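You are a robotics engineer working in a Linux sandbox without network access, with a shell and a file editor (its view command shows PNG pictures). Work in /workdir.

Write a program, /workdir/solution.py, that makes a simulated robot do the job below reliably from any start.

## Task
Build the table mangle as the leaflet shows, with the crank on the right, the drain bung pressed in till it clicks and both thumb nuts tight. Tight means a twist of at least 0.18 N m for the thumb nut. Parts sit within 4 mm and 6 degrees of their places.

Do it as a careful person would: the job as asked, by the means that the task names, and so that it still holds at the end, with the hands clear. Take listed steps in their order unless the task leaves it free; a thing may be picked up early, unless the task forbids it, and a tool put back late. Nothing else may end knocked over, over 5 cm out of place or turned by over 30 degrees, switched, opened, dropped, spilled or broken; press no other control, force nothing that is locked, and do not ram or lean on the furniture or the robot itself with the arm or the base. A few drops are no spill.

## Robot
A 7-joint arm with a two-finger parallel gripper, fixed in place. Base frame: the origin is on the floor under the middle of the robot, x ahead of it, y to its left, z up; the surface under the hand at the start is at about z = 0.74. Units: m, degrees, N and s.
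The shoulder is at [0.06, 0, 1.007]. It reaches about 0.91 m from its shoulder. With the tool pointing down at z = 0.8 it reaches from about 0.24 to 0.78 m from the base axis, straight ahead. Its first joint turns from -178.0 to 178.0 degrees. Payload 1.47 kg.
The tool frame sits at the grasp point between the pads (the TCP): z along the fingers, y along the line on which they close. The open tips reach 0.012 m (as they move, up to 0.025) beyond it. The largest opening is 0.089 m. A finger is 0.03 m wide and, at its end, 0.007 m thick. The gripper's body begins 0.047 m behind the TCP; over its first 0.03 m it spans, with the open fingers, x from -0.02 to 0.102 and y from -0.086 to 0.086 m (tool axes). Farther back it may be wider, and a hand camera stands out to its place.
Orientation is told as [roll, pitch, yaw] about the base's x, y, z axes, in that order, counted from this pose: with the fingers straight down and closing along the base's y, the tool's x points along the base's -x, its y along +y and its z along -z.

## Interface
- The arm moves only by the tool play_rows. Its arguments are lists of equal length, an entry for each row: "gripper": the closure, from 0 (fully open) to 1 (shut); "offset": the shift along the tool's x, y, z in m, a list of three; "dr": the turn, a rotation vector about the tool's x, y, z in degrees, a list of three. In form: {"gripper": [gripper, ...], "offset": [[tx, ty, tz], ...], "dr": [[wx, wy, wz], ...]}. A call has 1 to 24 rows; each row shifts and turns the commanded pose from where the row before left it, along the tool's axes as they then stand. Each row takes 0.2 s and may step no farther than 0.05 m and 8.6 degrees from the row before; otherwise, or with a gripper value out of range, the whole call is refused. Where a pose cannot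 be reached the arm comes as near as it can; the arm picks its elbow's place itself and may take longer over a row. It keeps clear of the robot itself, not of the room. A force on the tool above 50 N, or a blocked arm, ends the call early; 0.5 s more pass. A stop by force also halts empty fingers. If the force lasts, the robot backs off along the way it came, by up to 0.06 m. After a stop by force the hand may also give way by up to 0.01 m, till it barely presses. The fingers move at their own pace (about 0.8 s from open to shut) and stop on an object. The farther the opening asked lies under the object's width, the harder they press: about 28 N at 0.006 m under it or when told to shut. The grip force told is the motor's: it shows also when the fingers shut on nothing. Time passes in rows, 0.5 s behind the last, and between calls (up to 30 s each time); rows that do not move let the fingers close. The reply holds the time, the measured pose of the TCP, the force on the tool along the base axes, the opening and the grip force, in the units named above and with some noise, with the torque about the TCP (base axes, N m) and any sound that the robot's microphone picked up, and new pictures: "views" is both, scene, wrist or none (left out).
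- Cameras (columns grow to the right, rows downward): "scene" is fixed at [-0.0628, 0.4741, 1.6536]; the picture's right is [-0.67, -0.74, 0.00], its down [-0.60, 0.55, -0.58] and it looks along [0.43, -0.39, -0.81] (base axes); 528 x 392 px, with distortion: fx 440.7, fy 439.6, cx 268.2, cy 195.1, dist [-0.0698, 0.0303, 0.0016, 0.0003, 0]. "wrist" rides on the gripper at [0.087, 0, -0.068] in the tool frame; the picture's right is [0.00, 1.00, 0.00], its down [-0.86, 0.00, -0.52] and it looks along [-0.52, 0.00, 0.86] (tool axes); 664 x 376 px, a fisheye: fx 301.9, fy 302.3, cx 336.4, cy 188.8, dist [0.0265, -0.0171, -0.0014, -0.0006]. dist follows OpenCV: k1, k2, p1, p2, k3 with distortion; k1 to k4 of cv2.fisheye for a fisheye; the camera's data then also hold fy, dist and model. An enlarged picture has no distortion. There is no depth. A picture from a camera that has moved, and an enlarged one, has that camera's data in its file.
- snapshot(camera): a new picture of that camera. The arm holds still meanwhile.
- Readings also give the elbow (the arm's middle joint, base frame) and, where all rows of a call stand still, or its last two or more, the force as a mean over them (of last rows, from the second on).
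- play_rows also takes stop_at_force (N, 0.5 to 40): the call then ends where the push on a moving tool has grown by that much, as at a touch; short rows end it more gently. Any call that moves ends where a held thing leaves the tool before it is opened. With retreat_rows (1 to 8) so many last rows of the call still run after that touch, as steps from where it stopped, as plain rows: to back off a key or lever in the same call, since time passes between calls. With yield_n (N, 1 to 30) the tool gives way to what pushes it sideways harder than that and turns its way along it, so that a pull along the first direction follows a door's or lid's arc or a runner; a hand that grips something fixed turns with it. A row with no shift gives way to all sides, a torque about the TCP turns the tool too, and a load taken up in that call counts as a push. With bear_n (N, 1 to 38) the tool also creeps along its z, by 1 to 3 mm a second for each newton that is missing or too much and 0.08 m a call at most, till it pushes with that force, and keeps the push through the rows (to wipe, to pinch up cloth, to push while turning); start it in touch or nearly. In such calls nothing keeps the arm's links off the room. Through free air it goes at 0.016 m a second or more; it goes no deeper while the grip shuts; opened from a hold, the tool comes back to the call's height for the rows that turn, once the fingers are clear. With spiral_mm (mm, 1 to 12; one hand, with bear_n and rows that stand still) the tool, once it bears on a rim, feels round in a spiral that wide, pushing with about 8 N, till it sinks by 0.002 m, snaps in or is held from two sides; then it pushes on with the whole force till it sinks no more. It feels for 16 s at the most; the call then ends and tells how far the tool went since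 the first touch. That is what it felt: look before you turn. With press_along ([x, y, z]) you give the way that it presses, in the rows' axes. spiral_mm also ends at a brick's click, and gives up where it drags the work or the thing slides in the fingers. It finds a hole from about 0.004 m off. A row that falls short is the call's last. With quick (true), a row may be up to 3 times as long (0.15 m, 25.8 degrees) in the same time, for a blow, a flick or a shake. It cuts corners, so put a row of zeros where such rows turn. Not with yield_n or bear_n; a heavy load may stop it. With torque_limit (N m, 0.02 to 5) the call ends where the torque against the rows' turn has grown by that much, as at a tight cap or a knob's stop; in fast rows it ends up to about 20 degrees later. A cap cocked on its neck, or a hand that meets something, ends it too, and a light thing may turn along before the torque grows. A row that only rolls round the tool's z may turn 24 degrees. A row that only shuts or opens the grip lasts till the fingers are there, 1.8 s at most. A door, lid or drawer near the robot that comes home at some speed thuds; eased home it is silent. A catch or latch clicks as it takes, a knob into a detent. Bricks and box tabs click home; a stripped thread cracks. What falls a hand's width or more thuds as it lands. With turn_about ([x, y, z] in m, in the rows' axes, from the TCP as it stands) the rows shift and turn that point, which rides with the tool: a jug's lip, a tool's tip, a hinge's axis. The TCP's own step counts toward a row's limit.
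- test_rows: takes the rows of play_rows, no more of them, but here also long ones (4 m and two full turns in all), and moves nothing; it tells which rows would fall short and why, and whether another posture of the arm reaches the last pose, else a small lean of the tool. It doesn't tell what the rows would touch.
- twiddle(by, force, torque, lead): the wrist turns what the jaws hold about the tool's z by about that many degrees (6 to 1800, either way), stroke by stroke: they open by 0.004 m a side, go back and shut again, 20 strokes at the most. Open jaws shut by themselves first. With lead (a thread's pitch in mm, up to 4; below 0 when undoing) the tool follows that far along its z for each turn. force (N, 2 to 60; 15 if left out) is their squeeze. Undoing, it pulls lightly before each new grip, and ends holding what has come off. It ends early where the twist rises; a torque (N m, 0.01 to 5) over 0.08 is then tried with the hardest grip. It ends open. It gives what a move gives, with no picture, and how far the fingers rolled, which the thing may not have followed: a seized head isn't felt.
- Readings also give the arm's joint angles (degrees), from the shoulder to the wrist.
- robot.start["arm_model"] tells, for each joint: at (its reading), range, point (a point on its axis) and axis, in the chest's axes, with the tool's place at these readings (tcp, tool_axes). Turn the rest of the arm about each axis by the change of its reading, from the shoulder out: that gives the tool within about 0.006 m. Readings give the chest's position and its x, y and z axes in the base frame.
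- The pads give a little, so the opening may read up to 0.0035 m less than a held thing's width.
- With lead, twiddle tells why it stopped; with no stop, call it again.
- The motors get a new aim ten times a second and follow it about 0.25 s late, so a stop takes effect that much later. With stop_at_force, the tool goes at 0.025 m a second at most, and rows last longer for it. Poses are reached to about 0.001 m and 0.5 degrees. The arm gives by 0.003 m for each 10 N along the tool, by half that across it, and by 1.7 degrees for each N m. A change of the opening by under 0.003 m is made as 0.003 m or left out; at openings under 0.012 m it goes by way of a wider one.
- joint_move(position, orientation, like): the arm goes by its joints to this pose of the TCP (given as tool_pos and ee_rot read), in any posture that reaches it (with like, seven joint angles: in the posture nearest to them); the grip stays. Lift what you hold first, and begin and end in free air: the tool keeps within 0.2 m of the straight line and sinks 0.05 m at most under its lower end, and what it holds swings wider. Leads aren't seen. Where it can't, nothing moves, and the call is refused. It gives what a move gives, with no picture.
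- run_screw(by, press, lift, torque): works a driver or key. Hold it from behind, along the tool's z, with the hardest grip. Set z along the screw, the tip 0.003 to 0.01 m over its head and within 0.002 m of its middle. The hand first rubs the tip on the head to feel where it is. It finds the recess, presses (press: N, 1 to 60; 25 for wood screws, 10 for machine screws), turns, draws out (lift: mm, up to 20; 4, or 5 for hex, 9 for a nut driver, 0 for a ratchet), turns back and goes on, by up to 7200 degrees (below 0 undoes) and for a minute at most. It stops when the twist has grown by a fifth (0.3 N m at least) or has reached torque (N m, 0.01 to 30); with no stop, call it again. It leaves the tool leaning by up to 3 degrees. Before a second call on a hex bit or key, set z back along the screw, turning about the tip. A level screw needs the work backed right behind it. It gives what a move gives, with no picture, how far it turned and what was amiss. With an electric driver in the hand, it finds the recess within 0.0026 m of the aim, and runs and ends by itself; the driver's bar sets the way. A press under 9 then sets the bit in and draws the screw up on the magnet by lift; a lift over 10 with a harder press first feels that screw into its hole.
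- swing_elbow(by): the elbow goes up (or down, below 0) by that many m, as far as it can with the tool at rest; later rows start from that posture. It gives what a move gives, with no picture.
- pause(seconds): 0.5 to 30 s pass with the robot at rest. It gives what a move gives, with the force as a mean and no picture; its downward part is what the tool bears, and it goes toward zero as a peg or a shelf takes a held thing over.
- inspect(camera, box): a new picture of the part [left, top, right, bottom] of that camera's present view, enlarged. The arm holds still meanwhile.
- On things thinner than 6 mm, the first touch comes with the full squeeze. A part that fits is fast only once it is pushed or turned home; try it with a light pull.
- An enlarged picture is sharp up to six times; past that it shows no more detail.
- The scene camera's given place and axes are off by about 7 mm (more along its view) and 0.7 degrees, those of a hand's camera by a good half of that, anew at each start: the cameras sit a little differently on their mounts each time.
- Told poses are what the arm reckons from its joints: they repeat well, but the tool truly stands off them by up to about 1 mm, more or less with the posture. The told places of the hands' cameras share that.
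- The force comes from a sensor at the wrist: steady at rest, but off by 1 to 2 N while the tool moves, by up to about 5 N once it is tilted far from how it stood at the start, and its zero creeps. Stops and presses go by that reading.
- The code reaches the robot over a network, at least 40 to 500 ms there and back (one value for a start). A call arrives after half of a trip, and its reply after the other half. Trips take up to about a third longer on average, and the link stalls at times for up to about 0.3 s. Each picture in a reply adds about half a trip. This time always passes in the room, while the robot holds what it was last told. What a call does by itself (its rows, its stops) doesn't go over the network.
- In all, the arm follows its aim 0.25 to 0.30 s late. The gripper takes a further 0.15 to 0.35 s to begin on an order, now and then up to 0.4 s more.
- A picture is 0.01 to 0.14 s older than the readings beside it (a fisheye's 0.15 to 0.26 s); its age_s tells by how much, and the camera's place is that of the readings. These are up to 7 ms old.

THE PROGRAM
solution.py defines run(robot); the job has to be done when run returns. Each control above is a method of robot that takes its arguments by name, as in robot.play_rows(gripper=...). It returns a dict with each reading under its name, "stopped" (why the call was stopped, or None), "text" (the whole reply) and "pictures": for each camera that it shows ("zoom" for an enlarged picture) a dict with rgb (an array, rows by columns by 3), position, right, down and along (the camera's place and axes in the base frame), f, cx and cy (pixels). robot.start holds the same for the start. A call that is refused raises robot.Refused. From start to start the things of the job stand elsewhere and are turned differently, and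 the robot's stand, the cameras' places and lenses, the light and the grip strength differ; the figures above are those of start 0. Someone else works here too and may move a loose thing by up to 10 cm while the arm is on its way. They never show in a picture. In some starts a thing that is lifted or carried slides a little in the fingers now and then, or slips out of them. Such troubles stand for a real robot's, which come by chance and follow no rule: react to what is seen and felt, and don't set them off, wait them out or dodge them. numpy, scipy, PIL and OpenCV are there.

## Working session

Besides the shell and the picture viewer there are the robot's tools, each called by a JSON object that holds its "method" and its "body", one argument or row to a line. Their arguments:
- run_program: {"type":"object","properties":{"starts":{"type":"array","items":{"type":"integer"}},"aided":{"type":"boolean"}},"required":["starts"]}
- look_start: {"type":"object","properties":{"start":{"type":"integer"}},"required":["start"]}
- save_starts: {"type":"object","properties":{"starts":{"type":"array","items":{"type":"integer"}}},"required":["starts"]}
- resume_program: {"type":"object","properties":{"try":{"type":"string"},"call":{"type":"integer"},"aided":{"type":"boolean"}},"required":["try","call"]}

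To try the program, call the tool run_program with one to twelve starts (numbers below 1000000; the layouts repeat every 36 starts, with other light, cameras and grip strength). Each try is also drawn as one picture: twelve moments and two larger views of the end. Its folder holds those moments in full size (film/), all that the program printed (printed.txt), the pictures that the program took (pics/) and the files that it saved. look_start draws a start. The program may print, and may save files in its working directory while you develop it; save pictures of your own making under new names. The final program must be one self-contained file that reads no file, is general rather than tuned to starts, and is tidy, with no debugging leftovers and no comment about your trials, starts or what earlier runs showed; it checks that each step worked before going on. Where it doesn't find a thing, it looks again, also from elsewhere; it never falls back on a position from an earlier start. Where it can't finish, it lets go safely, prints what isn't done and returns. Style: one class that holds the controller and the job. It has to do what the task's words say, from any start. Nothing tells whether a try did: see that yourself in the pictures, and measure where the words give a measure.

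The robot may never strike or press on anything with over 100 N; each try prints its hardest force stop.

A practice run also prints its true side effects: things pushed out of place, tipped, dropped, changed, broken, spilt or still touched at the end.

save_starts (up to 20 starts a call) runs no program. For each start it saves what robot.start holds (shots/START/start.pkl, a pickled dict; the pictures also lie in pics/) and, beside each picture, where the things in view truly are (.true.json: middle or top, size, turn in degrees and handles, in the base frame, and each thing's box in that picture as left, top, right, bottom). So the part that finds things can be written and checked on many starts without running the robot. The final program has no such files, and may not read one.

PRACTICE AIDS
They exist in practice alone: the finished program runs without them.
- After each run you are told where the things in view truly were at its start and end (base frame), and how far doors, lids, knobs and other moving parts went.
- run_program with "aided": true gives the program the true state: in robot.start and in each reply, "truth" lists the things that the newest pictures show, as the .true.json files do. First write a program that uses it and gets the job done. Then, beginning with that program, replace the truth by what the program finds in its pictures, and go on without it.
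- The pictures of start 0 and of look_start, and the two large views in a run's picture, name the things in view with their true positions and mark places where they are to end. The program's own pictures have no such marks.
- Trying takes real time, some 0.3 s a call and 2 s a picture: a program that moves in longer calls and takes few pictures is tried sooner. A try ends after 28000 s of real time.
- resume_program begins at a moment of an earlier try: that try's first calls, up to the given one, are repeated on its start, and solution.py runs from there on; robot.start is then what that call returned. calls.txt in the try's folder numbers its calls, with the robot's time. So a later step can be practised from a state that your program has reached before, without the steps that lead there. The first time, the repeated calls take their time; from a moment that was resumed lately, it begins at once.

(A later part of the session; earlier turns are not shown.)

```bash
cd /workdir; sed -n 1,450p src/e_class.py
```

```text
# ---------------------------------------------------------------- the controller and the job

SECOND_TRIES = ((0, 0), (0, 0), (0, 1), (0, -1), (1.5, 0), (-1.5, 0))
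NUT_TWIST = 0.27
CARRY_HEIGHT = 55.0
DRAG = 45.0
TRIES = 12


class MangleBuilder:
    """The controller and the job. A step that goes wrong raises RuntimeError and is tried again."""

    def __init__(self, robot):
        self.robot = robot
        self.heard = ""
        self.read(robot.start)
        self.aim = self.tool
        self.opening = FULL_OPENING
        self.wide = view_of(robot.start["pictures"]["wrist"])
        self.camera = inv(self.tool) @ self.wide.pose
        self.forearm = model_of(forearm_solids(), 8)
        self.frame_model = model_of(frame_solids(), 2)
        self.neighbours = model_of(neighbour_solids(), 6)
        self.crank = model_of(crank_solids(), 1.5)
        self.crank_room = model_of(crank_room_solids(), 6)
        self.kinds = kit()
        self.frame = None
        self.parts = []
        self.stands = []
        self.rails = []
        self.misses = []
        self.snags = []
        self.held = None
        self.chance = np.random.default_rng(0)

    # ------------------------------------------------------------ moving

    def read(self, reply):
        self.reply = reply
        self.tool = shift(*np.array(reply["tool_pos"]) * 1000)
        self.tool[:3, :3] = Rotation.from_euler("xyz", reply["ee_rot"], degrees=True).as_matrix()
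        self.tool = self.tool @ spin("y", 180)
        self.heard += str(reply.get("heard", ""))
        self.gap = reply["finger_gap"] * 1000
        self.force = np.array(reply.get("mean force", reply["ft_force"]))

    def play(self, *poses, pace=45.0, still=0, **options):
        """Goes straight through the poses, pace mm a row; gives why it was stopped, if it was."""
        rows = []
        for pose in poses:
            change = inv(self.aim) @ pose
            turn = turn_of(change)
            count = int(np.ceil(max(norm(change[:3, 3]) / pace, norm(turn) / 8, 0.1)))
            rows += [(twist(-turn * k / count)[:3, :3] @ change[:3, 3] / count / 1000, turn / count)
                     for k in range(count)]
            self.aim = pose
        rows += [(np.zeros(3), np.zeros(3))] * still
        for first in range(0, len(rows), 24):
            batch = rows[first:first + 24]
            self.read(self.robot.play_rows(gripper=[1 - self.opening / FULL_OPENING] * len(batch),
                                           offset=[row[0].tolist() for row in batch],
                                           dr=[row[1].tolist() for row in batch], **options))
            if self.reply["stopped"]:
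                self.aim = self.tool
                return self.reply["stopped"]
        return None

    def move(self, *poses, pace=45.0, still=0):
        """A move through free air, which has to arrive."""
        stopped = self.play(*poses, pace=pace, still=still)
        self.check_load()
        miss = inv(self.aim) @ self.tool
        if stopped or norm(miss[:3, 3]) > 6 or norm(turn_of(miss)) > 3:
            self.aim = self.tool
            raise RuntimeError(stopped or "the arm fell short")

    def bodies(self, tool, gap=None):
        """The hand and what it holds, at a tool pose."""
        gap = self.gap if gap is None else gap
        load = [(self.held.kind.model, tool @ self.held.in_hand)] if self.held else []
        return [(hand_model(), tool), (fingers_model(round(max(gap, 0))), tool), *load]

    def things(self, *but):
        """The frame and the parts whose places are known."""
        return [(self.frame_model, self.frame)] + [
            (part.kind.model, part.pose) for part in self.parts
            if part is not self.held and not any(part is other for other in but)]

    def obstacles(self, *but):
        return [*self.things(*but), (self.neighbours, self.frame), *self.rails]

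    def lifted(self, tool, floor, margin):
        """The tool pose raised till the hand and its load are over the floor height and clear of things."""
        low = lowest_point(self.bodies(tool)) - BOARD_HEIGHT
        obstacles, height = self.obstacles(), max(low, floor)
        while height < 225:
            raised = within_reach(shift(z=height - low) @ tool)
            forearms = [(self.forearm, pose) for pose in forearm_poses(raised)]
            if clearance(self.bodies(raised), obstacles, margin) >= margin and clearance(forearms, self.things(), 1) > 0:
                break
            height += 20
        return shift(z=height - low) @ tool

    def lift_elbow(self):
        """The elbow drifts sideways as the hand turns, and then the forearm would come low."""
        if abs(swivel(posture(self.tool)[0], 1000 * np.array(self.reply["elbow"]) - SHOULDER)) > 25:
            self.read(self.robot.swing_elbow(by=0.2))
            self.check_load()

    def travel(self, goal, still=0, margin=20.0):
        """Crosses to the goal no higher than it has to, leaving and arriving straight up and down."""
        if goal[2, 2] > -0.85:
            self.lift_elbow()
        self.aim = start = self.tool
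        turn = norm(turn_of(inv(start) @ goal))
        floor, spacing = (CARRY_HEIGHT, 30) if self.held else (100, 40)
        if norm(goal[:2, 3] - start[:2, 3]) < 40 and turn < 30:
            floor, margin = 0, min(clearance(self.bodies(end), self.obstacles(), margin) for end in (start, goal)) - 2
        level = blend(start, goal, 2 + int(max(norm(goal[:3, 3] - start[:3, 3]) / spacing, turn / 7.5)))
        lifts = np.array([self.lifted(pose, floor, margin)[2, 3] - pose[2, 3] for pose in level])
        heights = np.array([pose[2, 3] for pose in level])
        needed = np.maximum(heights, maximum_filter1d((heights + lifts) * (lifts > 0), 3))
        arch = np.minimum(np.maximum.accumulate(needed), np.maximum.accumulate(needed[::-1])[::-1])
        way = [within_reach(shift(z=rise) @ pose) for rise, pose in zip(arch - heights, level)]
        self.move(*way, goal, pace=49, still=still)

    def bring(self, goal, margin=20.0):
        """Carries the held part to the goal. Rather than over the work, it goes low round its back."""
        model = self.held.kind.model
        here, there = (apply(inv(self.frame) @ tool @ self.held.in_hand, model.middle) for tool in (self.tool, goal))
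        side, back = np.sign(here[0]), 100 + 0.4 * self.gap
        if abs(here[0]) > 125 and side * there[0] < 50:
            stops = [side * (140 + model.radius)] * int(here[1] < 90) + [1.4 * there[0]]
            for x in stops:
                stop = shift(*self.frame[:3, :3] @ ((x, back, 0) - there)) @ goal
                self.travel(within_reach(self.lifted(stop, CARRY_HEIGHT, 20)))
        self.travel(goal, 3, margin)

    def settle(self, goal, tolerance=0.6):
        """Brings the measured pose onto the goal. Each try comes in anew, which frees the joints' friction."""
        self.move(goal, pace=20, still=2)
        aside = shift(*2 * unit(np.cross(UP, goal[:3, 3])) + 2 * UP)
        for _ in range(4):
            miss = inv(self.tool) @ goal
            if norm(goal[:2, 3] - self.tool[:2, 3]) < tolerance and norm(miss[:3, 3]) < 1 and norm(turn_of(miss)) < 0.3:
                return
            aim = self.aim @ shift(*0.7 * miss[:3, 3]) @ twist(0.7 * turn_of(miss))
            self.move(aside @ aim, aside @ aim, aim, still=2)

    def sink(self, depth, force=5.0, pace=4.0, up=UP):
        """Goes straight down till it has gone the depth or meets the force; gives the depth left."""
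        start = self.tool[:3, 3]
        stopped = self.play(shift(*-depth * up) @ self.aim, pace=pace, stop_at_force=force)
        self.check_load()
        return depth - (start - self.tool[:3, 3]) @ up if stopped else 0.0

    def bear(self, force, rows=6):
        """Presses straight down with a steady force."""
        self.play(still=rows, bear_n=force, press_along=(-UP @ self.tool[:3, :3]).tolist())
        self.aim = self.tool

    def rise(self, height, up=UP):
        self.move(within_reach(shift(*height * up) @ self.aim), pace=15)

    def set_opening(self, opening):
        self.opening = float(np.clip(opening, 0, FULL_OPENING))
        self.play(self.aim)
        self.play(still=2)

    def check_load(self):
        """Notes a part that has left the fingers."""
        if self.held and self.gap < self.held.width - 4:
            part, self.held = self.held, None
            part.pose = self.tool @ part.in_hand
            self.lose(part)
            raise RuntimeError(f"the {part.kind.name} slipped out of the fingers")

    def get_ready(self, azimuth):
        """Brings the arm into its plain elbow-up posture, high over the table and well before the shelf."""
        self.play(within_reach(shift(z=max(0, READY_PLACE[2] - self.tool[2, 3])) @ self.tool))
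        self.play(self.aim @ spin("z", -self.reply["joint angles"][6] / 2))
        way = [spin("z", angle) @ shift(*READY_PLACE) @ hand_at(0)
               for angle in np.linspace(bearing_of(self.tool[:3, 3]), azimuth, 4)]
        self.play(*blend(self.aim, way[0], 6), *way)
        joints = [azimuth, *READY_JOINTS[1:]]
        if abs(np.subtract(self.reply["joint angles"], joints)).max() > 15:
            self.read(self.robot.joint_move(position=(way[-1][:3, 3] / 1000).tolist(),
                                            orientation=[0, 0, wrap(azimuth + 180)], like=joints))
        self.aim = self.tool

    # ------------------------------------------------------------ looking

    def picture(self, point, radius):
        """An enlarged picture from the hand's camera of what is within the radius of the point."""
        local = apply(inv(self.tool @ self.camera), point)
        half = np.clip(self.wide.focal[0] * np.arctan(radius / norm(local)), 120, self.wide.size[1] / 2 - 1)
        spot = np.clip(pixels(self.wide, local), half, self.wide.size - half)
        box = [int(edge) for edge in (*(spot - half), *(spot + half))]
        view = view_of(self.robot.inspect(camera="wrist", box=box)["pictures"]["zoom"])
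        view.pose = self.tool @ self.camera
        view.fingers = [(fingers_model(round(max(self.gap, 0))), self.tool)]
        return view

    def look(self, point, turn=0.0, lean=-10.0, distance=330.0, radius=240.0, insist=False):
        """Looks at a point from above, the camera turned by about that much from the far side."""
        choices = []
        for less, more, farther in product((1,) if insist else (1, 0.75, 0.5), range(-30, 31, 10), (0, 40, 80)):
            hand = hand_at(bearing_of(point) + turn * less, lean + more)
            tool = shift(*point - apply(hand, CAMERA_PLACE + (distance + farther) * CAMERA_AXIS)) @ hand
            choices.append((60 * strain(tool) ** 4 + abs(more) + 40 * (1 - less) + farther / 3, tool))
        for _, tool in sorted(choices, key=lambda choice: choice[0]):
            if clearance(self.bodies(tool), self.obstacles(), 25) >= 25:
                self.travel(tool, still=3)
                return self.picture(point, radius)
        raise RuntimeError("there is no room to look from")

    def spot_frame(self, view):
        """The frame's rough pose, its back away from the robot, from one wide picture."""
        spots = np.array(list(product(range(200, 900, 15), range(-600, 601, 15), [BOARD_HEIGHT + 13])))
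        red = paint_at(view, "red", project(view, spots)[None], 3)[0]
        guesses = []
        for _ in range(3):
            spot = spots[red.argmax()]
            red[norm(spots - spot, axis=1) < 80] = 0
            for turn in (-30, 0, 30):
                pose = shift(*spot[:2], BOARD_HEIGHT) @ spin("z", bearing_of(spot) - 90 + turn)
                guesses.append(search(self.frame_model, pose, [view], (50, 50, 0, 0, 0, 20), paint="red", rounds=6))
        return max(guesses, key=lambda guess: guess[1])[0]

    def find_frame(self, scene):
        """Finds the frame and, from several sides of it, the hand camera's mounting error.

        Gives the views, or nothing if they do not bear out what the scene picture suggested.
        """
        self.frame = self.spot_frame(view_of(scene))
        self.get_ready(bearing_of(self.frame[:3, 3]))
        views = []
        for x, turn, lean in ((0, 0, -20), (-30, 85, 0), (-120, 0, 0), (120, 0, 0), (30, -85, 0)):
            views.append(self.look(apply(self.frame, [x, 0, 70]), turn, lean, 340))
            spread = (45, 45, 0, 0, 0, 5) if len(views) == 1 else (10, 10, 0, 0, 0, 2)
            self.frame, _ = search(self.frame_model, self.frame, views, spread, paint="red", rounds=6)
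        found = fit(self.frame_model, self.frame, views, (10, 10, 0.5, 0, 0, 3),
                    reaches=(16, 12, 9, 7, 5, 4, 3, 3), mount_doubt=(4, 4, 8, 0.7, 0.7, 0.7))
        if found.support < 0.4:
            return None
        self.frame, self.camera = found.pose, inv(self.tool) @ views[-1].pose
        return views

    def survey(self):
        """Finds the frame and the parts; if the frame does not show, the arm makes way for a new picture."""
        scene = self.robot.start["pictures"]["scene"]
        for azimuth in (-70, 70, 0):
            views = self.find_frame(scene)
            if views:
                self.find_parts(views)
                self.stands = [(part.kind.model, part.pose) for part in self.parts
                               if not part.kind.small and part.kind.name != "pan"]
                self.rails = [(model_of(rail_solids(), 2), shift(*(part.pose - self.frame)[:2, 3]) @ self.frame)
                              for part in self.loose(self.kinds["guard"])]
                return
            self.get_ready(azimuth)
            scene = self.robot.snapshot(camera="scene")["pictures"]["scene"]
        raise RuntimeError("the frame was not found")

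    # ------------------------------------------------------------ keeping track of the parts

    def forget(self, part):
        self.parts = [other for other in self.parts if other is not part]

    def lose(self, part):
        """Forgets a part that may have fallen, but for where to start looking."""
        self.forget(part)
        part.kind.lost_at = apply(part.pose, part.kind.model.middle)
        self.unsettle(part.kind, shift(z=BOARD_HEIGHT + 15 - part.kind.lost_at[2]) @ part.pose, 30)

    def missing(self, kind):
        return kind.count - sum(part.kind is kind for part in self.parts)

    def match(self, kind, spot, turn, views, fallen):
        """The best way to lay a kind of part over what the views show round a spot.

        A part that has fallen may lie any way up, and tilted too.
        """
        blockers = self.things()
        views = sorted(views, key=lambda view: norm(project(view, spot) / view.size - 0.5)
                       - unhidden(view, spot + block((-9, 9), (-9, 9), [0]), blockers).sum())[:3]
        axes = spin("z", bearing_of(self.frame[:3, 0]) + turn)

        def likeliest(poses, spread, count):
            guesses = [search(kind.model, pose, views, spread, blockers, axes, kind.paint, 3 if kind.small else 7)
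                       for pose in poses]
            return [pose for pose, _ in sorted(guesses, key=lambda guess: -guess[1])[:count]]

        poses = []
        for rest in kind.rests if fallen or kind.name == "bung" else kind.rests[:1]:
            period = kind.period if abs(rest[2, 2]) > 0.9 or not kind.small else 360
            rise = 0 if fallen else apply(rest - kind.rests[0], kind.core)[2]
            poses += [shift(*spot + rise * UP) @ axes @ spin("z", more) @ shift(*-apply(rest, kind.core)) @ rest
                      for more in range(0, period or 1, 30 if kind.small else 180)]
        rise, roll, pitch = kind.slack
        if kind.small:
            spread = (7, 7, 7 * fallen, 0, 0, 18)
        else:
            spread = (35, 20, 20, 25, 12, 8) if fallen else (35, 15, rise / 2, roll, pitch, 7)
        guesses = likeliest(poses, spread, 3 + 2 * fallen)
        slack = (3, 0, 0) if fallen and kind.small else kind.slack
        finds = [self.sight(kind, pose, views, blockers, 2 if kind.small else 4, slack) for pose in guesses]
        if fallen:
            if kind.small and max(found.merit for found in finds) > 0.1:
                middle = shift(*apply(guesses[0], kind.core))
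                turns = Rotation.random(60 if kind.period == 0 else 150, random_state=0).as_rotvec(degrees=True)
                guesses = likeliest([middle @ twist(turn) @ shift(*-kind.core) for turn in turns],
                                    (4, 4, 4, 20, 20, 20), 5)
            for pose in guesses:
                tilted = self.sight(kind, pose, views, blockers, *((3, (6, 20, 20)) if kind.small else (8, (12, 20, 8))))
                finds.append(self.sight(kind, tilted.pose, views, blockers, 2, (3, 6, 6 if kind.small else 2)))
                finds[-1].merit -= 0.06 * kind.small
            for found in finds:
                found.merit -= np.clip(0.06 * (self.hovering(kind, found.pose) - 1.5), 0, 0.2) * kind.small
        best = max(finds, key=lambda found: found.merit * min(1, found.count / 120))
        best.merit *= min(1, best.count / 120)
        best.pose = righted(kind, best.pose) if fallen else best.pose
        return best

    def hovering(self, kind, pose):
        """How far a part at the pose would be from resting on the board, the table or a thing."""
        body = [(kind.model, pose)]
        x, y, _ = apply(inv(self.frame) @ pose, kind.model.middle)
        height = lowest_point(body) - self.frame[2, 3]
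        if abs(x) > 385 or y > 172:
            height = min(height, height + 9, key=abs)
        return min(height, abs(clearance(body, self.things(), 10))) if height > 0 else -height

    def sight(self, kind, pose, views, blockers, doubt, slack=None):
        """Measures a part that lies within about the doubt (mm) and the slack of a pose."""
        rise, roll, pitch = slack or kind.slack
        axes = spin("z", bearing_of(pose[:3, 0]))
        turn = np.degrees(0.8 * doubt / kind.model.radius)
        pose, score = search(kind.model, pose, views, (doubt, doubt, rise / 2, roll / 2, pitch / 2, turn),
                             blockers, axes, kind.paint, rounds=4)
        found = fit(kind.model, pose, views, (doubt, doubt, 0.4 + rise, min(roll, 8), min(pitch, 8), turn),
                    blockers, axes)
        found.merit = score * found.support
        return found

    def ground(self, beyond):
        """A grid on the board, the frame's base and the pan, and with beyond also on the table round them."""
        x, y = np.meshgrid(np.arange(-399.0, 400 + 120 * beyond, 3), np.arange(-138.0, 187 + 60 * beyond, 3))
        pan = any(part.placed and part.kind.name == "pan" for part in self.parts)
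        z = np.select([pan & (abs(x) < 86) & (abs(y) < 41), (abs(x) < 125) & (abs(y - 4) < 64), (x < 400) & (y < 187)],
                      [17, 13, 0], -9)
        return apply(self.frame, np.dstack([x, y, z]))

    def likely_spots(self, kind, views, fallen):
        """Where the views show the kind's paint. A fallen part may also lie up on something."""
        rest = kind.rests[2 if fallen and kind.name == "guard" else 0]
        grid = self.ground(fallen) + (apply(rest, kind.core)[2] + kind.slack[0] / 2) * UP
        count, things, high = 10 if kind.small else 2, self.things(), []
        low = [spot[1:] for spot in paint_spots(views, kind, rest, grid, things, count)]
        for height in range(0, 190, 20 if kind.small else 36)[1:] if fallen else ():
            high += [(score, spot, turn)
                     for score, spot, turn in paint_spots(views, kind, rest, grid + height * UP, things, count)
                     if 2 < min(distance_to(model, apply(inv(pose), [spot]), 200) for model, pose in things)
                     < kind.model.radius]
        return low + [spot[1:] for spot in sorted(high, key=lambda spot: -spot[0])[:count // 2 + 1]]

    def take_stock(self, views, kinds, fallen=False):
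        """Adds the missing parts of these kinds that the views show."""
        for kind in sorted(filter(self.missing, kinds), key=lambda kind: -kind.size.prod()):
            finds = []
            for spot, turn in self.likely_spots(kind, views, fallen):
                if sum(found.merit > 0.65 for found in finds) < self.missing(kind):
                    finds.append(self.match(kind, spot, turn, views, fallen))
            for found in sorted(finds, key=lambda found: -found.merit):
                misled = sum(other is kind and norm((pose - found.pose)[:3, 3]) < 15 for other, pose in self.misses)
                if found.merit > 0.42 + 0.05 * misled and self.missing(kind) and self.is_free(kind, found.pose, fallen):
                    self.unsettle(kind, found.pose, 10 if fallen else -10)
                    self.parts.append(Record(kind=kind, pose=found.pose, placed=False, views=[],
                                             fallen=fallen or kind.small and bool(self.stands)))

    def is_free(self, kind, pose, fallen):
        """Whether a part could be at the pose. A fallen one may have shoved loose parts from where they were."""
        middle = apply(pose, kind.core)
        loose = [part for part in self.parts if fallen and not part.placed]
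        bodies = [(self.neighbours, self.frame), *((part.kind.model, part.pose) for part in loose)]
        return (clearance([(kind.model, pose)], self.things(*loose), 1) > -2.5 - 2.5 * fallen
                and all(distance_to(model, apply(inv(place), [middle]), 3) >= 3 for model, place in bodies))

    def unsettle(self, kind, pose, reach):
        """Notes that the small loose parts within reach of a part at the pose may have been knocked over."""
        for part in self.parts:
            if part.kind.small and not part.placed and clearance([(kind.model, pose)], [(part.kind.model, part.pose)], 99) < reach:
                part.fallen = True

    def look_round(self, point, distance, radius):
        return [self.look(point, turn, lean, distance, radius) for turn, lean in ((85, 0), (0, -25), (-85, 0))]

    def find_parts(self, views=(), sweeps=6):
        """Looks where parts were lost and then over the board, from side after side, till none is missing."""
        kinds = list(self.kinds.values())
        for kind in filter(self.missing, kinds):
            if kind.lost_at is not None:
                spot = np.array([*kind.lost_at[:2], BOARD_HEIGHT + 60])
                views, kind.lost_at = [*self.look_round(spot, 330, 220), self.look(spot, 0, 20, 330, 220)], None
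                self.review(views[1])
                self.take_stock(views, [kind], fallen=True)
        sides = ((0, -10), (70, -10), (-70, -10), (0, -35), (100, 5), (-100, 5))
        for sweep, (turn, lean) in enumerate(sides[:sweeps]):
            if not any(map(self.missing, kinds)):
                return
            for x in (-270, 0, 270):
                views = [*views[-7:], self.look(apply(self.frame, [x, 20, 10]), turn, lean)]
                self.review(views[-1])
            self.take_stock(views, kinds)
            if sweep:
                self.take_stock(views, kinds, fallen=True)

    def examine(self, part):
        """Looks closely at a fallen part from three sides to learn just how it lies."""
        kind = part.kind
        middle = apply(part.pose, kind.core)
        views = self.look_round(middle, 200 + kind.model.radius, 30 + kind.model.radius)
        self.forget(part)
        found = self.match(kind, middle, bearing_of((inv(self.frame) @ part.pose)[:3, 0]), views, True)
        if found.merit < 0.35:
            self.misses.append((kind, part.pose))
        else:
            self.parts.append(Record(kind=kind, pose=found.pose, placed=False, fallen=False, views=views))

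    def review(self, view):
        """Checks the loose parts that the view shows against it, and forgets those that are gone."""
        for part in [part for part in self.parts if not part.placed]:
            middle = apply(part.pose, part.kind.model.middle)
            if unhidden(view, middle + block((-12, 12), (-12, 12), [0]), self.things(part)).all():
                part.views = [] if part.kind.small else [*part.views[-2:], view]
                if self.sight(part.kind, part.pose, [view], self.things(part), 2).merit < 0.3:
                    self.misses.append((part.kind, part.pose))
                    self.forget(part)

    def tell_ends(self, part):
        """Looks at a part's side from near, and turns its pose end for end if its mark says so."""
        kind = part.kind
        middle = apply(part.pose, kind.model.middle)
        turn = (bearing_of(part.pose[:3, 2]) - bearing_of(middle)) % 180 - 90 if abs(part.pose[2, 2]) < 0.7 else 0
        view = self.look(middle, turn, -10, 200 + kind.model.radius, kind.model.radius + 25, insist=True)
        blockers, guesses = self.things(part), []
        for pose in (part.pose, part.pose @ kind.flip):
            pose = self.sight(kind, pose, [view], blockers, 4).pose
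            guesses.append((search(kind.mark, pose, [view], (1, 1, 0, 0, 0, 0), blockers)[1], pose))
```

```bash
cd /workdir; sed -n 451,883p src/e_class.py
```

```text
        part.pose = max(guesses, key=lambda guess: guess[0])[1]

    # ------------------------------------------------------------ choosing grips

    def room(self, tool, gaps, part, pose):
        """The least gap round the hand, at these openings, on its way down to a part at a pose."""
        others = self.obstacles(part)
        models = [hand_model(), *(fingers_model(round(min(gap, FULL_OPENING))) for gap in gaps)]
        floor = min(self.frame[2, 3] + 1, lowest_point([(part.kind.model, pose)]))
        if lowest_point([(model, tool) for model in models]) < floor + 1:
            return 0
        room = clearance([(hand_model(), tool)], [(part.kind.model, pose)], 10)
        room = clearance([(self.forearm, place) for place in forearm_poses(tool)], others, room)
        for rise in (0, 15, 40, 80):
            room = clearance([(model, shift(*rise * way_out(tool)) @ tool) for model in models], others, room)
            if room < 0:
                break
        return room

    def snagged(self, tool):
        """How often the fingers have met something on their way down to about this tool pose."""
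        return sum(norm((snag - tool)[:2, 3]) < 15 and tool[2, 3] < snag[2, 3] + 1
                   and abs(snag[:3, 1] @ tool[:3, 1]) > 0.9 for snag in self.snags)

    def best_way(self, part, poses, grip, most_lift=0.0, start=None):
        """Of these equal poses of a part, the one where the hand holds it with the least trouble.

        The part may stay up to most_lift above the pose if the hand has no room lower down.
        The more it has to turn from the start pose, the more it sweeps over on the way.
        """
        best, gaps = Record(cost=np.inf), (grip.width - 1, grip.width + 2 * grip.play)
        toils = [(effort(pose @ grip.pose), pose) for pose in poses]
        toils = [(toil + (0 if start is None else norm(turn_of(inv(start) @ pose)) * part.kind.model.radius / 3000), pose)
                 for toil, pose in toils if toil < 12]
        for toil, pose in sorted(toils, key=lambda pair: pair[0]):
            if toil + 1.5 > best.cost:
                break
            for lift in np.linspace(most_lift, 0, 1 + int(3 * most_lift ** 0.4)):
                raised = shift(z=lift) @ pose
                room = self.room(raised @ grip.pose, gaps, part, raised)
                if room < min(2, 0.8 + most_lift / 40):
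                    break
                cost = toil + 4 * lift / max(most_lift, 1) + 8 / room + 6 * self.snagged(raised @ grip.pose)
                if cost < best.cost:
                    best = Record(cost=cost, pose=pose, lift=lift)
        return best

    def plan(self, parts, seats, grips, most_lift=0.0):
        """The part, the grip and the ways to take it up and to put it on one of the seats that cost least."""
        best, kind = Record(cost=np.inf), parts[0].kind
        choices = [(part, twins(kind, part.pose)) for part in parts]
        if not kind.small:
            choices = [(part, [pose]) for part, poses in choices for pose in poses]
        for grip in sorted(grips, key=lambda grip: grip.cost):
            takes = [(self.best_way(part, poses, grip), part) for part, poses in choices if grip.cost < best.cost]
            puts = [pose for seat in seats for pose in twins(kind, self.frame @ seat)
                    if abs((pose @ grip.pose)[2, 1]) < 0.3]
            for take, part in sorted(takes, key=lambda pair: pair[0].cost)[:1 if kind.small else 2]:
                if grip.cost + take.cost < best.cost:
                    put = self.best_way(part, puts, grip, most_lift, take.pose)
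                    if grip.cost + take.cost + put.cost < best.cost:
                        best = Record(cost=grip.cost + take.cost + put.cost, part=part, grip=grip, take=take.pose,
                                      seat=inv(self.frame) @ put.pose, lift=put.lift)
        return best if np.isfinite(best.cost) else None

    def free_poses(self, part, rest):
        """Poses on the board with room round a part at this rest, each with a cost for how unhandy it is."""
        model, others = part.kind.model, [*self.obstacles(part), *self.stands, (self.crank_room, self.frame)]
        middle, reach = apply(part.pose, model.middle), min(model.radius + 30, 55)
        spots = [spot for spot in apply(self.frame, block(range(-360, 361, 30), range(-115, 151, 30), [0]))
                 if all(distance_to(other, apply(inv(pose), [spot + 5 * UP]), reach) >= reach for other, pose in others)]
        spots.sort(key=lambda spot: norm(spot - middle) + abs(norm(spot[:2]) - 480))
        if part.kind.small:
            return [(rank / 30, shift(*spot) @ spin("z", turn + 10 * rank) @ rest)
                    for rank, spot in enumerate(spots[:90]) for turn in range(0, 360, 30)]
        square = wrap(2 * (bearing_of(self.frame[:3, 0]) - bearing_of(rest[:3, 0]))) / 2
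        poses = [(rank / 50 + abs(more) / 20, shift(*spot) @ spin("z", square + more) @ rest)
                 for rank, spot in enumerate(spots) for more in (0, 30, -30, 90, -90, 180)]
        return [(cost, pose) for cost, pose in poses
                if (abs(apply(inv(self.frame) @ pose, model.skin) - (0, 25, 0))[:, :2] < (400, 165)).all()
                and clearance([(model, pose)], others, 8) >= 8]

    def plan_move(self, part, grips):
        """A way to put a part where one of the grips can take it, or one that tips it toward upright."""
        for _, group in groupby(moving_grips(part.kind, part.pose), key=lambda grip: grip.tips):
            ways = ((grip.cost + self.best_way(part, [part.pose], grip).cost, grip) for grip in group)
            for _, grip in sorted(islice((way for way in ways if way[0] < np.inf), 30), key=lambda way: way[0])[:4]:
                onward = onward_grips(part.kind, grip.rest, grips) or [grip]
                puts = [(cost + effort(put @ grip.pose) + effort(put @ other.pose), put, other)
                        for cost, put in self.free_poses(part, grip.rest) for other in onward]
                for cost, put, other in sorted(puts, key=lambda put: put[0])[:600]:
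                    if cost < 16 and all(self.room(put @ each.pose, (each.width, each.width + 14), part, put) > 4
                                         for each in (other, grip)):
                        return Record(part=part, grip=grip, take=part.pose, put=put)
        return None

    def plan_drag(self, part):
        """Where the shut finger tips can bear on a hemmed-in part, and the way to slide it into the open."""
        model, others, choices = part.kind.model, self.obstacles(part), []
        middle, top = apply(part.pose, part.kind.core), extent(model, part.pose, UP)[1]
        least = clearance([(model, part.pose)], others, 1) - 1.5
        for heading in range(0, 360, 15):
            way = DRAG * spin("z", heading)[:3, 0]
            rooms = [clearance([(model, shift(*share * way) @ part.pose)], others, 40) for share in (0.1, 0.3, 0.6, 1)]
            x, y, _ = apply(inv(self.frame), middle + way)
            if min(rooms) > least and abs(x) < 380 and -110 < y < 170:
                choices += [(-rooms[-1] / 4 + abs(lean) / 10 + abs(aside) / 3 + self.chance.uniform(0, 4), way,
                             shift(*middle[:2], top + 16) @ hand_at(heading + turn) @ shift(aside) @ spin("y", lean))
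                            for turn, lean, aside in product((0, 90, 180, 270), (0, 25, -25), (0, 10, -10))]
        for _, way, tips in sorted(choices, key=lambda choice: choice[0])[:150]:
            tool = tips @ shift(z=-tip_reach(0))
            while clearance([(fingers_model(0), tool)], [(model, part.pose)], 3) > 1.5 and tool[2, 3] > BOARD_HEIGHT:
                tool = shift(z=-2) @ tool
            slides = [shift(*share * way) for share in (0, 0.5, 1)]
            if all(effort(slide @ tool) < 12 and self.room(slide @ tool, [0], part, slide @ part.pose) > 1.5
                   for slide in slides):
                return tool, way
        raise RuntimeError(f"the hand has no room to get at the {part.kind.name}")

    # ------------------------------------------------------------ taking and putting

    def last_look(self, part, hover):
        """Goes to the hover pose and gives a picture of the part; from straight above if it is hidden from there."""
        model, eye = part.kind.model, (hover @ self.camera)[:3, 3]
        middle, skin = apply(part.pose, model.middle), apply(part.pose, model.skin)
        hidden = [hidden_by(other, apply(inv(pose), eye), apply(inv(pose), skin)) for other, pose in self.things(part)]
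        view = None
        if np.any(hidden, axis=0).mean() > 0.4:
            view = self.look(middle, wrap(bearing_of(hover[:3, 0]) - bearing_of(middle)), -30, 200, model.radius + 14)
        self.travel(within_reach(hover), still=3)
        return view or self.picture(middle, model.radius + 14)

    def pick(self, plan):
        """Takes the planned part, after a last look at it from just above."""
        part, kind = plan.part, plan.part.kind
        self.opening = min(plan.grip.width + 2 * plan.grip.play, FULL_OPENING)
        part.pose = plan.take
        view = self.last_look(part, hover_over(kind, part.pose, plan.grip, 35))
        found = self.sight(kind, part.pose, [view], self.things(part), 3)
        ends_show = kind.small or kind.name in ("pan", "bar")
        if found.merit < (0.42 if kind.small and not part.views else 0.25) or ends_show and found.firm < 0.2:
            self.forget(part)
            raise RuntimeError(f"the {kind.name} is not where it was")
        if part.views:
            found = self.sight(kind, found.pose, [view, *part.views], self.things(part), 1.5)
        part.pose, part.views, part.home = found.pose, [], found.pose
        self.grasp(part, plan.grip)

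    def grasp(self, part, grip):
        self.settle(hover_over(part.kind, part.pose, grip, 4), 0.4 if grip.play < 3 else 0.8)
        self.close_on(part, grip)

    def close_on(self, part, grip):
        """Lowers the open fingers round a part, shuts them and lifts it."""
        goal = part.pose @ grip.pose
        up = way_out(goal)
        depth = (self.tool - goal)[:3, 3] @ up
        if self.sink(depth, up=up) > max(2, 0.25 * depth):
            self.snags.append(self.tool)
            self.rise(depth + 16, up)
            self.lose(part)
            raise RuntimeError(f"the fingers met something at the {part.kind.name}")
        self.set_opening(grip.width - 8)
        if not -4 < self.gap - grip.width < 2.5:
            self.set_opening(grip.width + 2 * grip.play)
            self.rise(depth + 16, up)
            self.lose(part)
            raise RuntimeError(f"the fingers missed the {part.kind.name}")
        part.width, part.in_hand = self.gap, inv(self.tool) @ part.pose
        part.in_hand = self.squared(part, grip)
        self.held = part
        self.rise(30, unit(up + UP))

    def squared(self, part, grip):
        """The part's pose in the hand once the pads have centred and squared it."""
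        across = (part.in_hand @ grip.pose)[:3, 1]
        pivot = shift(*apply(part.in_hand @ grip.pose, [0, 0, tip_reach(grip.width)]))
        pose = nudged(part.in_hand, pivot, [0, 0, 0, *swing(across, np.array([0.0, 1, 0]))])
        return shift(y=-pivot[1, 3]) @ pose

    def check_hold(self, view):
        """Measures where the held part sits in the hand; it may have slid down or swung."""
        part, kind = self.held, self.held.kind
        pose, blockers = self.tool @ part.in_hand, self.things()
        axes = shift(*apply(self.tool, [0, 0, tip_reach(self.gap) - 6])) @ spin("z", bearing_of(self.tool[:3, 1]) - 90)
        found = fit(kind.model, pose, [view], (0.05, 0.5, 1, 0.1, 0.1, 0.2), blockers, axes, (10, 7, 5, 4, 3))
        swings = 0 if kind.name == "spring" else 12 if kind.small else 7
        slid, _ = search(kind.model, pose, [view], (0, 0.5, 10, 0, swings, 0), blockers, axes, kind.paint, rounds=7)
        slid = fit(kind.model, slid, [view], (0.3, 0.5, 1.5, 0.3, swings / 4, 0.3), blockers, axes)
        if slid.support > found.support + 0.15:
            found = slid
        if found.support > 0.35:
            part.in_hand = inv(self.tool) @ found.pose
        return found

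    def check_frame(self, view, least_count=80):
        """Measures the frame anew; it stands loose on the board."""
        blockers = [(part.kind.model, self.tool @ part.in_hand if part is self.held else part.pose)
                    for part in self.parts]
        found = fit(self.frame_model, self.frame, [view], (1, 1, 0.4, 0, 0, 0.1), blockers, self.frame,
                    reaches=(9, 7, 5, 4, 3))
        if found.support > 0.45 and found.count > least_count:
            for part in self.parts:
                if part.placed:
                    part.pose = found.pose @ inv(self.frame) @ part.pose
            self.frame = found.pose
        return found

    def let_go(self, opening, rise):
        if self.held:
            self.held.pose = self.tool @ self.held.in_hand
        self.held = None
        self.set_opening(opening)
        self.rise(rise)

    def lower_to(self, pose):
        """Brings the held part gently down at a pose on the board."""
        part = self.held
        self.travel(within_reach(shift(z=25) @ pose @ inv(part.in_hand)), still=3)
        self.check_hold(self.picture(apply(self.tool @ part.in_hand, part.kind.model.middle),
                                     part.kind.model.radius + 14))
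        self.settle(shift(z=14) @ pose @ inv(part.in_hand))
        self.sink(21, force=4, pace=2)

    def set_down(self, pose):
        part = self.held
        self.lower_to(pose)
        self.let_go(self.gap + 8, 45)
        part.pose, part.fallen = pose, True

    def drag(self, part):
        """Slides a part that the fingers cannot get round. It then has to be found anew."""
        tool, way = self.plan_drag(part)
        self.set_opening(0)
        self.travel(shift(z=12) @ tool, still=2)
        if self.sink(20, force=3, pace=2):
            self.play(shift(*way) @ self.aim, pace=3, bear_n=4, press_along=(-UP @ tool[:3, :3]).tolist())
        self.aim = self.tool
        self.rise(50)
        self.set_opening(FULL_OPENING)
        part.pose = shift(*0.7 * way) @ part.pose
        self.lose(part)
        raise RuntimeError(f"the {part.kind.name} was hemmed in")

    def move_aside(self, part, grips=()):
        plan = self.plan_move(part, grips)
        if not plan:
            self.drag(part)
        self.pick(plan)
        self.set_down(plan.put)

    def plan_tilt(self, guard, seats):
        """A way to get at a fallen guard's faces with a slanting hand, whose fingers tilt it as they shut."""
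        lying = guard.pose
        for tilt, pose in product((16, -16, 32, -32), (lying, lying @ shift(z=60) @ spin("y", 180))):
            guard.pose = pose @ spin("x", tilt)
            if guard.pose[2, 2] > 0.45 and clearance([(guard.kind.model, guard.pose)], self.obstacles(guard), 1) > -2:
                play = 60 * np.sin(np.radians(abs(tilt))) + 2.5
                plan = self.plan([guard], seats, [grip_of((x, 0, 37), 0, 0, 5, play, abs(x)) for x in (0, 30, -30)])
                if plan:
                    return plan
        guard.pose = lying
        return None

    def plan_lay(self, guard, seat):
        """A way to take a lying guard by its edges."""
        level = resting(guard.kind.model, levelled(guard.kind, guard.pose))
        level = shift(*apply(guard.pose, guard.kind.core)[:2], self.frame[2, 3]) @ level
        if norm((level - guard.pose)[:3, 3]) < 3 and norm(turn_of(inv(level) @ guard.pose)) < 5:
            guard.pose = level
        grips = []
        for x, heading, lean in product((0, 30, -30, 55, -55), (0, 180), (0, 10, -10)):
            grips.append(grip_of((x, 0, abs(lean) / 4 - 1.3), heading, lean, 60, 4, abs(x) / 10))
            grips[-1].pose = shift(z=30) @ spin("x", 90) @ grips[-1].pose
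        return self.plan([guard], [seat], grips)

    def raise_guard(self, guard, seats):
        """Gives the plan by which a fallen guard is then in the hand, or lays it on the rails with an edge jutting out.

        It slides as the fingers tilt it, so it is stood on the board between them for a deeper hold.
        """
        rails = self.rails[0][1]
        by_faces = self.plan_tilt(guard, seats)
        plan = by_faces or self.plan_lay(guard, inv(self.frame) @ rails @ shift(0, 24, RAIL_TOP + 2.5) @ spin("x", 90))
        if not plan:
            self.drag(guard)
        guard.pose = guard.home = plan.take
        self.opening = plan.grip.width + 2 * plan.grip.play
        self.travel(hover_over(guard.kind, guard.pose, plan.grip, 25))
        self.grasp(guard, plan.grip)
        if not by_faces:
            self.set_down(self.frame @ plan.seat)
            return None
        guard.home = rails @ shift(y=-55) @ inv(seats[0]) @ plan.seat
        self.lower_to(guard.home)
        guard.pose, self.held = guard.home, None
        self.set_opening(12)
        self.close_on(guard, plan.grip)
        return plan

    def loose(self, kind):
        return [part for part in self.parts if part.kind is kind and not part.placed]

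    def fetch(self, kind, seats, grips, most_lift):
        """Finds a loose part of the kind and takes it in a grip that suits one of the seats."""
        for _ in range(8):
            if self.missing(kind):
                self.find_parts()
            if not self.loose(kind):
                raise RuntimeError(f"the {kind.name} was not found")
            count = len(self.parts)
            for part in self.loose(kind):
                if part.fallen:
                    self.examine(part)
            if len(self.parts) == count:
                middles = [apply(part.pose, kind.model.middle) for part in self.loose(kind)]
                self.review(self.look(np.mean(middles, axis=0)))
            if len(self.parts) < count:
                self.find_parts(sweeps=2)
                continue
            if kind.flip is not None:
                self.tell_ends(self.loose(kind)[0])
            sure = [part for part in self.loose(kind) if kind.name != "nut" or part.pose[2, 2] > 0.97]
            plan = sure and self.plan(sure, seats, grips, most_lift)
            if plan:
                self.pick(plan)
                return plan
            part = self.loose(kind)[0]
            if kind.name != "guard" or part.pose[2, 2] > 0.8 or not self.rails:
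                self.move_aside(part, grips)
            elif plan := self.raise_guard(part, seats):
                return plan
        raise RuntimeError(f"the {kind.name} could not be taken")

    def line_up(self):
        """Measures the held part and the frame under it in one picture."""
        part = self.held
        view = self.picture(apply(self.tool @ part.in_hand, part.kind.model.middle) - 10 * UP,
                            part.kind.model.radius + 30)
        self.check_hold(view)
        self.check_frame(view, 20 if part.kind.name == "nut" else 80)

    def insert(self, plan, entry, slack=1.5, force=6.0, margin=20.0):
        """Lowers the held part to its seat, which it first can touch from the entry height over it."""
        part = plan.part
        self.bring(within_reach(shift(z=entry + 14) @ self.frame @ plan.seat @ inv(part.in_hand)), margin)
        for aside in SECOND_TRIES:
            self.line_up()
            goal = self.frame @ shift(*aside) @ plan.seat @ inv(part.in_hand)
            self.settle(shift(z=entry + 3) @ goal, 0.45)
            beyond = 0.0 if plan.lift else 2.0
            short = self.sink(self.tool[2, 3] - goal[2, 3] - plan.lift + beyond, force) - beyond
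            if slack < short < slack + 4:
                self.bear(force)
                short = self.tool[2, 3] - goal[2, 3] - plan.lift
            if short < slack:
                return
            self.move(shift(z=goal[2, 3] + entry + 14 - self.aim[2, 3]) @ self.aim, pace=10, still=3)
        raise RuntimeError(f"the {part.kind.name} does not go in")

    def release(self, plan, rise):
        """Leaves the held part at its seat and draws the hand up."""
        self.let_go(plan.grip.width + 2 * plan.grip.play, rise)
        plan.part.pose, plan.part.placed = self.frame @ plan.seat, True

    def seated(self, kind, seat):
        """The part of the kind that is taken to be at the seat, if there is one."""
        spot = apply(self.frame @ seat, kind.model.middle)
        return next((part for part in self.parts
                     if part.kind is kind and norm(apply(part.pose, kind.model.middle) - spot) < 12), None)

    def sight_seat(self, kind, seat):
        """Looks at a seat and measures a part of the kind there."""
        view = self.look(apply(self.frame @ seat, kind.model.middle), -85 * int(seat[0, 3] / POST_X), 5,
                         220 + kind.model.radius, 45 + kind.model.radius)
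        self.check_frame(view)
        blockers = self.things(self.seated(kind, seat))
        pose, score = search(kind.model, self.frame @ seat, [view], (2, 2, 0, 0, 0, 1), blockers, paint=kind.paint)
        found = fit(kind.model, pose, [view], (1, 1, 0.5, 0.5, 0.5, 0.5), blockers)
        found.off = norm(apply(found.pose, kind.model.middle) - apply(self.frame @ seat, kind.model.middle))
        found.merit = score * found.support
        if kind.name == "spring":
            found.merit = busyness(view, apply(self.frame @ seat, lathe(product(range(4, 21, 2), (2, 4, 6)), sides=12)))
        return found

    def check_seat(self, kind, seat):
        """Gives the part of the kind that is seen to sit at the seat, if one does."""
        found, part = self.sight_seat(kind, seat), self.seated(kind, seat)
        least_merit, most_off = {"pan": (0.4, 2.2), "bung": (0.4, 5.5), "spring": (0.45, 6), "nut": (0.18, 2.5)}.get(kind.name, (0.4, 3))
        if found.merit > least_merit and found.off < most_off:
            self.forget(part)
            kind.lost_at = None
            self.parts.append(Record(kind=kind, pose=found.pose if kind.name == "pan" else self.frame @ seat,
                                     placed=True))
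            return self.parts[-1]
        if part and part.placed:
            self.lose(part)
        return None

    def install(self, name, seat, grips, put, most_lift=0.0, aims=None):
        """Gets a part of that name onto its seat by means of put, unless it is seen there already.

        aims are the poses that the hand has to be able to hold it in, if not the seat itself.
        """
        kind = self.kinds[name]
        part = (self.missing(kind) or self.seated(kind, seat)) and self.check_seat(kind, seat)
        if not part:
            put(self.fetch(kind, aims or [seat], grips, most_lift))
            part = self.check_seat(kind, seat)
        if not part:
            raise RuntimeError(f"the {name} is not in its place")
        return part

    def put_back(self):
        """Sets the held part down where it came from; if the arm cannot get there, on what is under it."""
        part = self.held
        try:
            self.set_down(part.home)
        except RuntimeError:
            if self.held is not part:
                raise
            self.sink(lowest_point(self.bodies(self.tool)) - BOARD_HEIGHT + 12, force=4)
            self.let_go(self.gap + 8, 45)
            self.lose(part)

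    def clear_hand(self):
        """Puts back what the hand holds and straightens the arm over the table."""
        self.aim = self.tool
        if self.held:
            self.put_back()
        self.play(within_reach(shift(z=40) @ self.tool), pace=10)
        self.get_ready(bearing_of(self.frame[:3, 3]))
```

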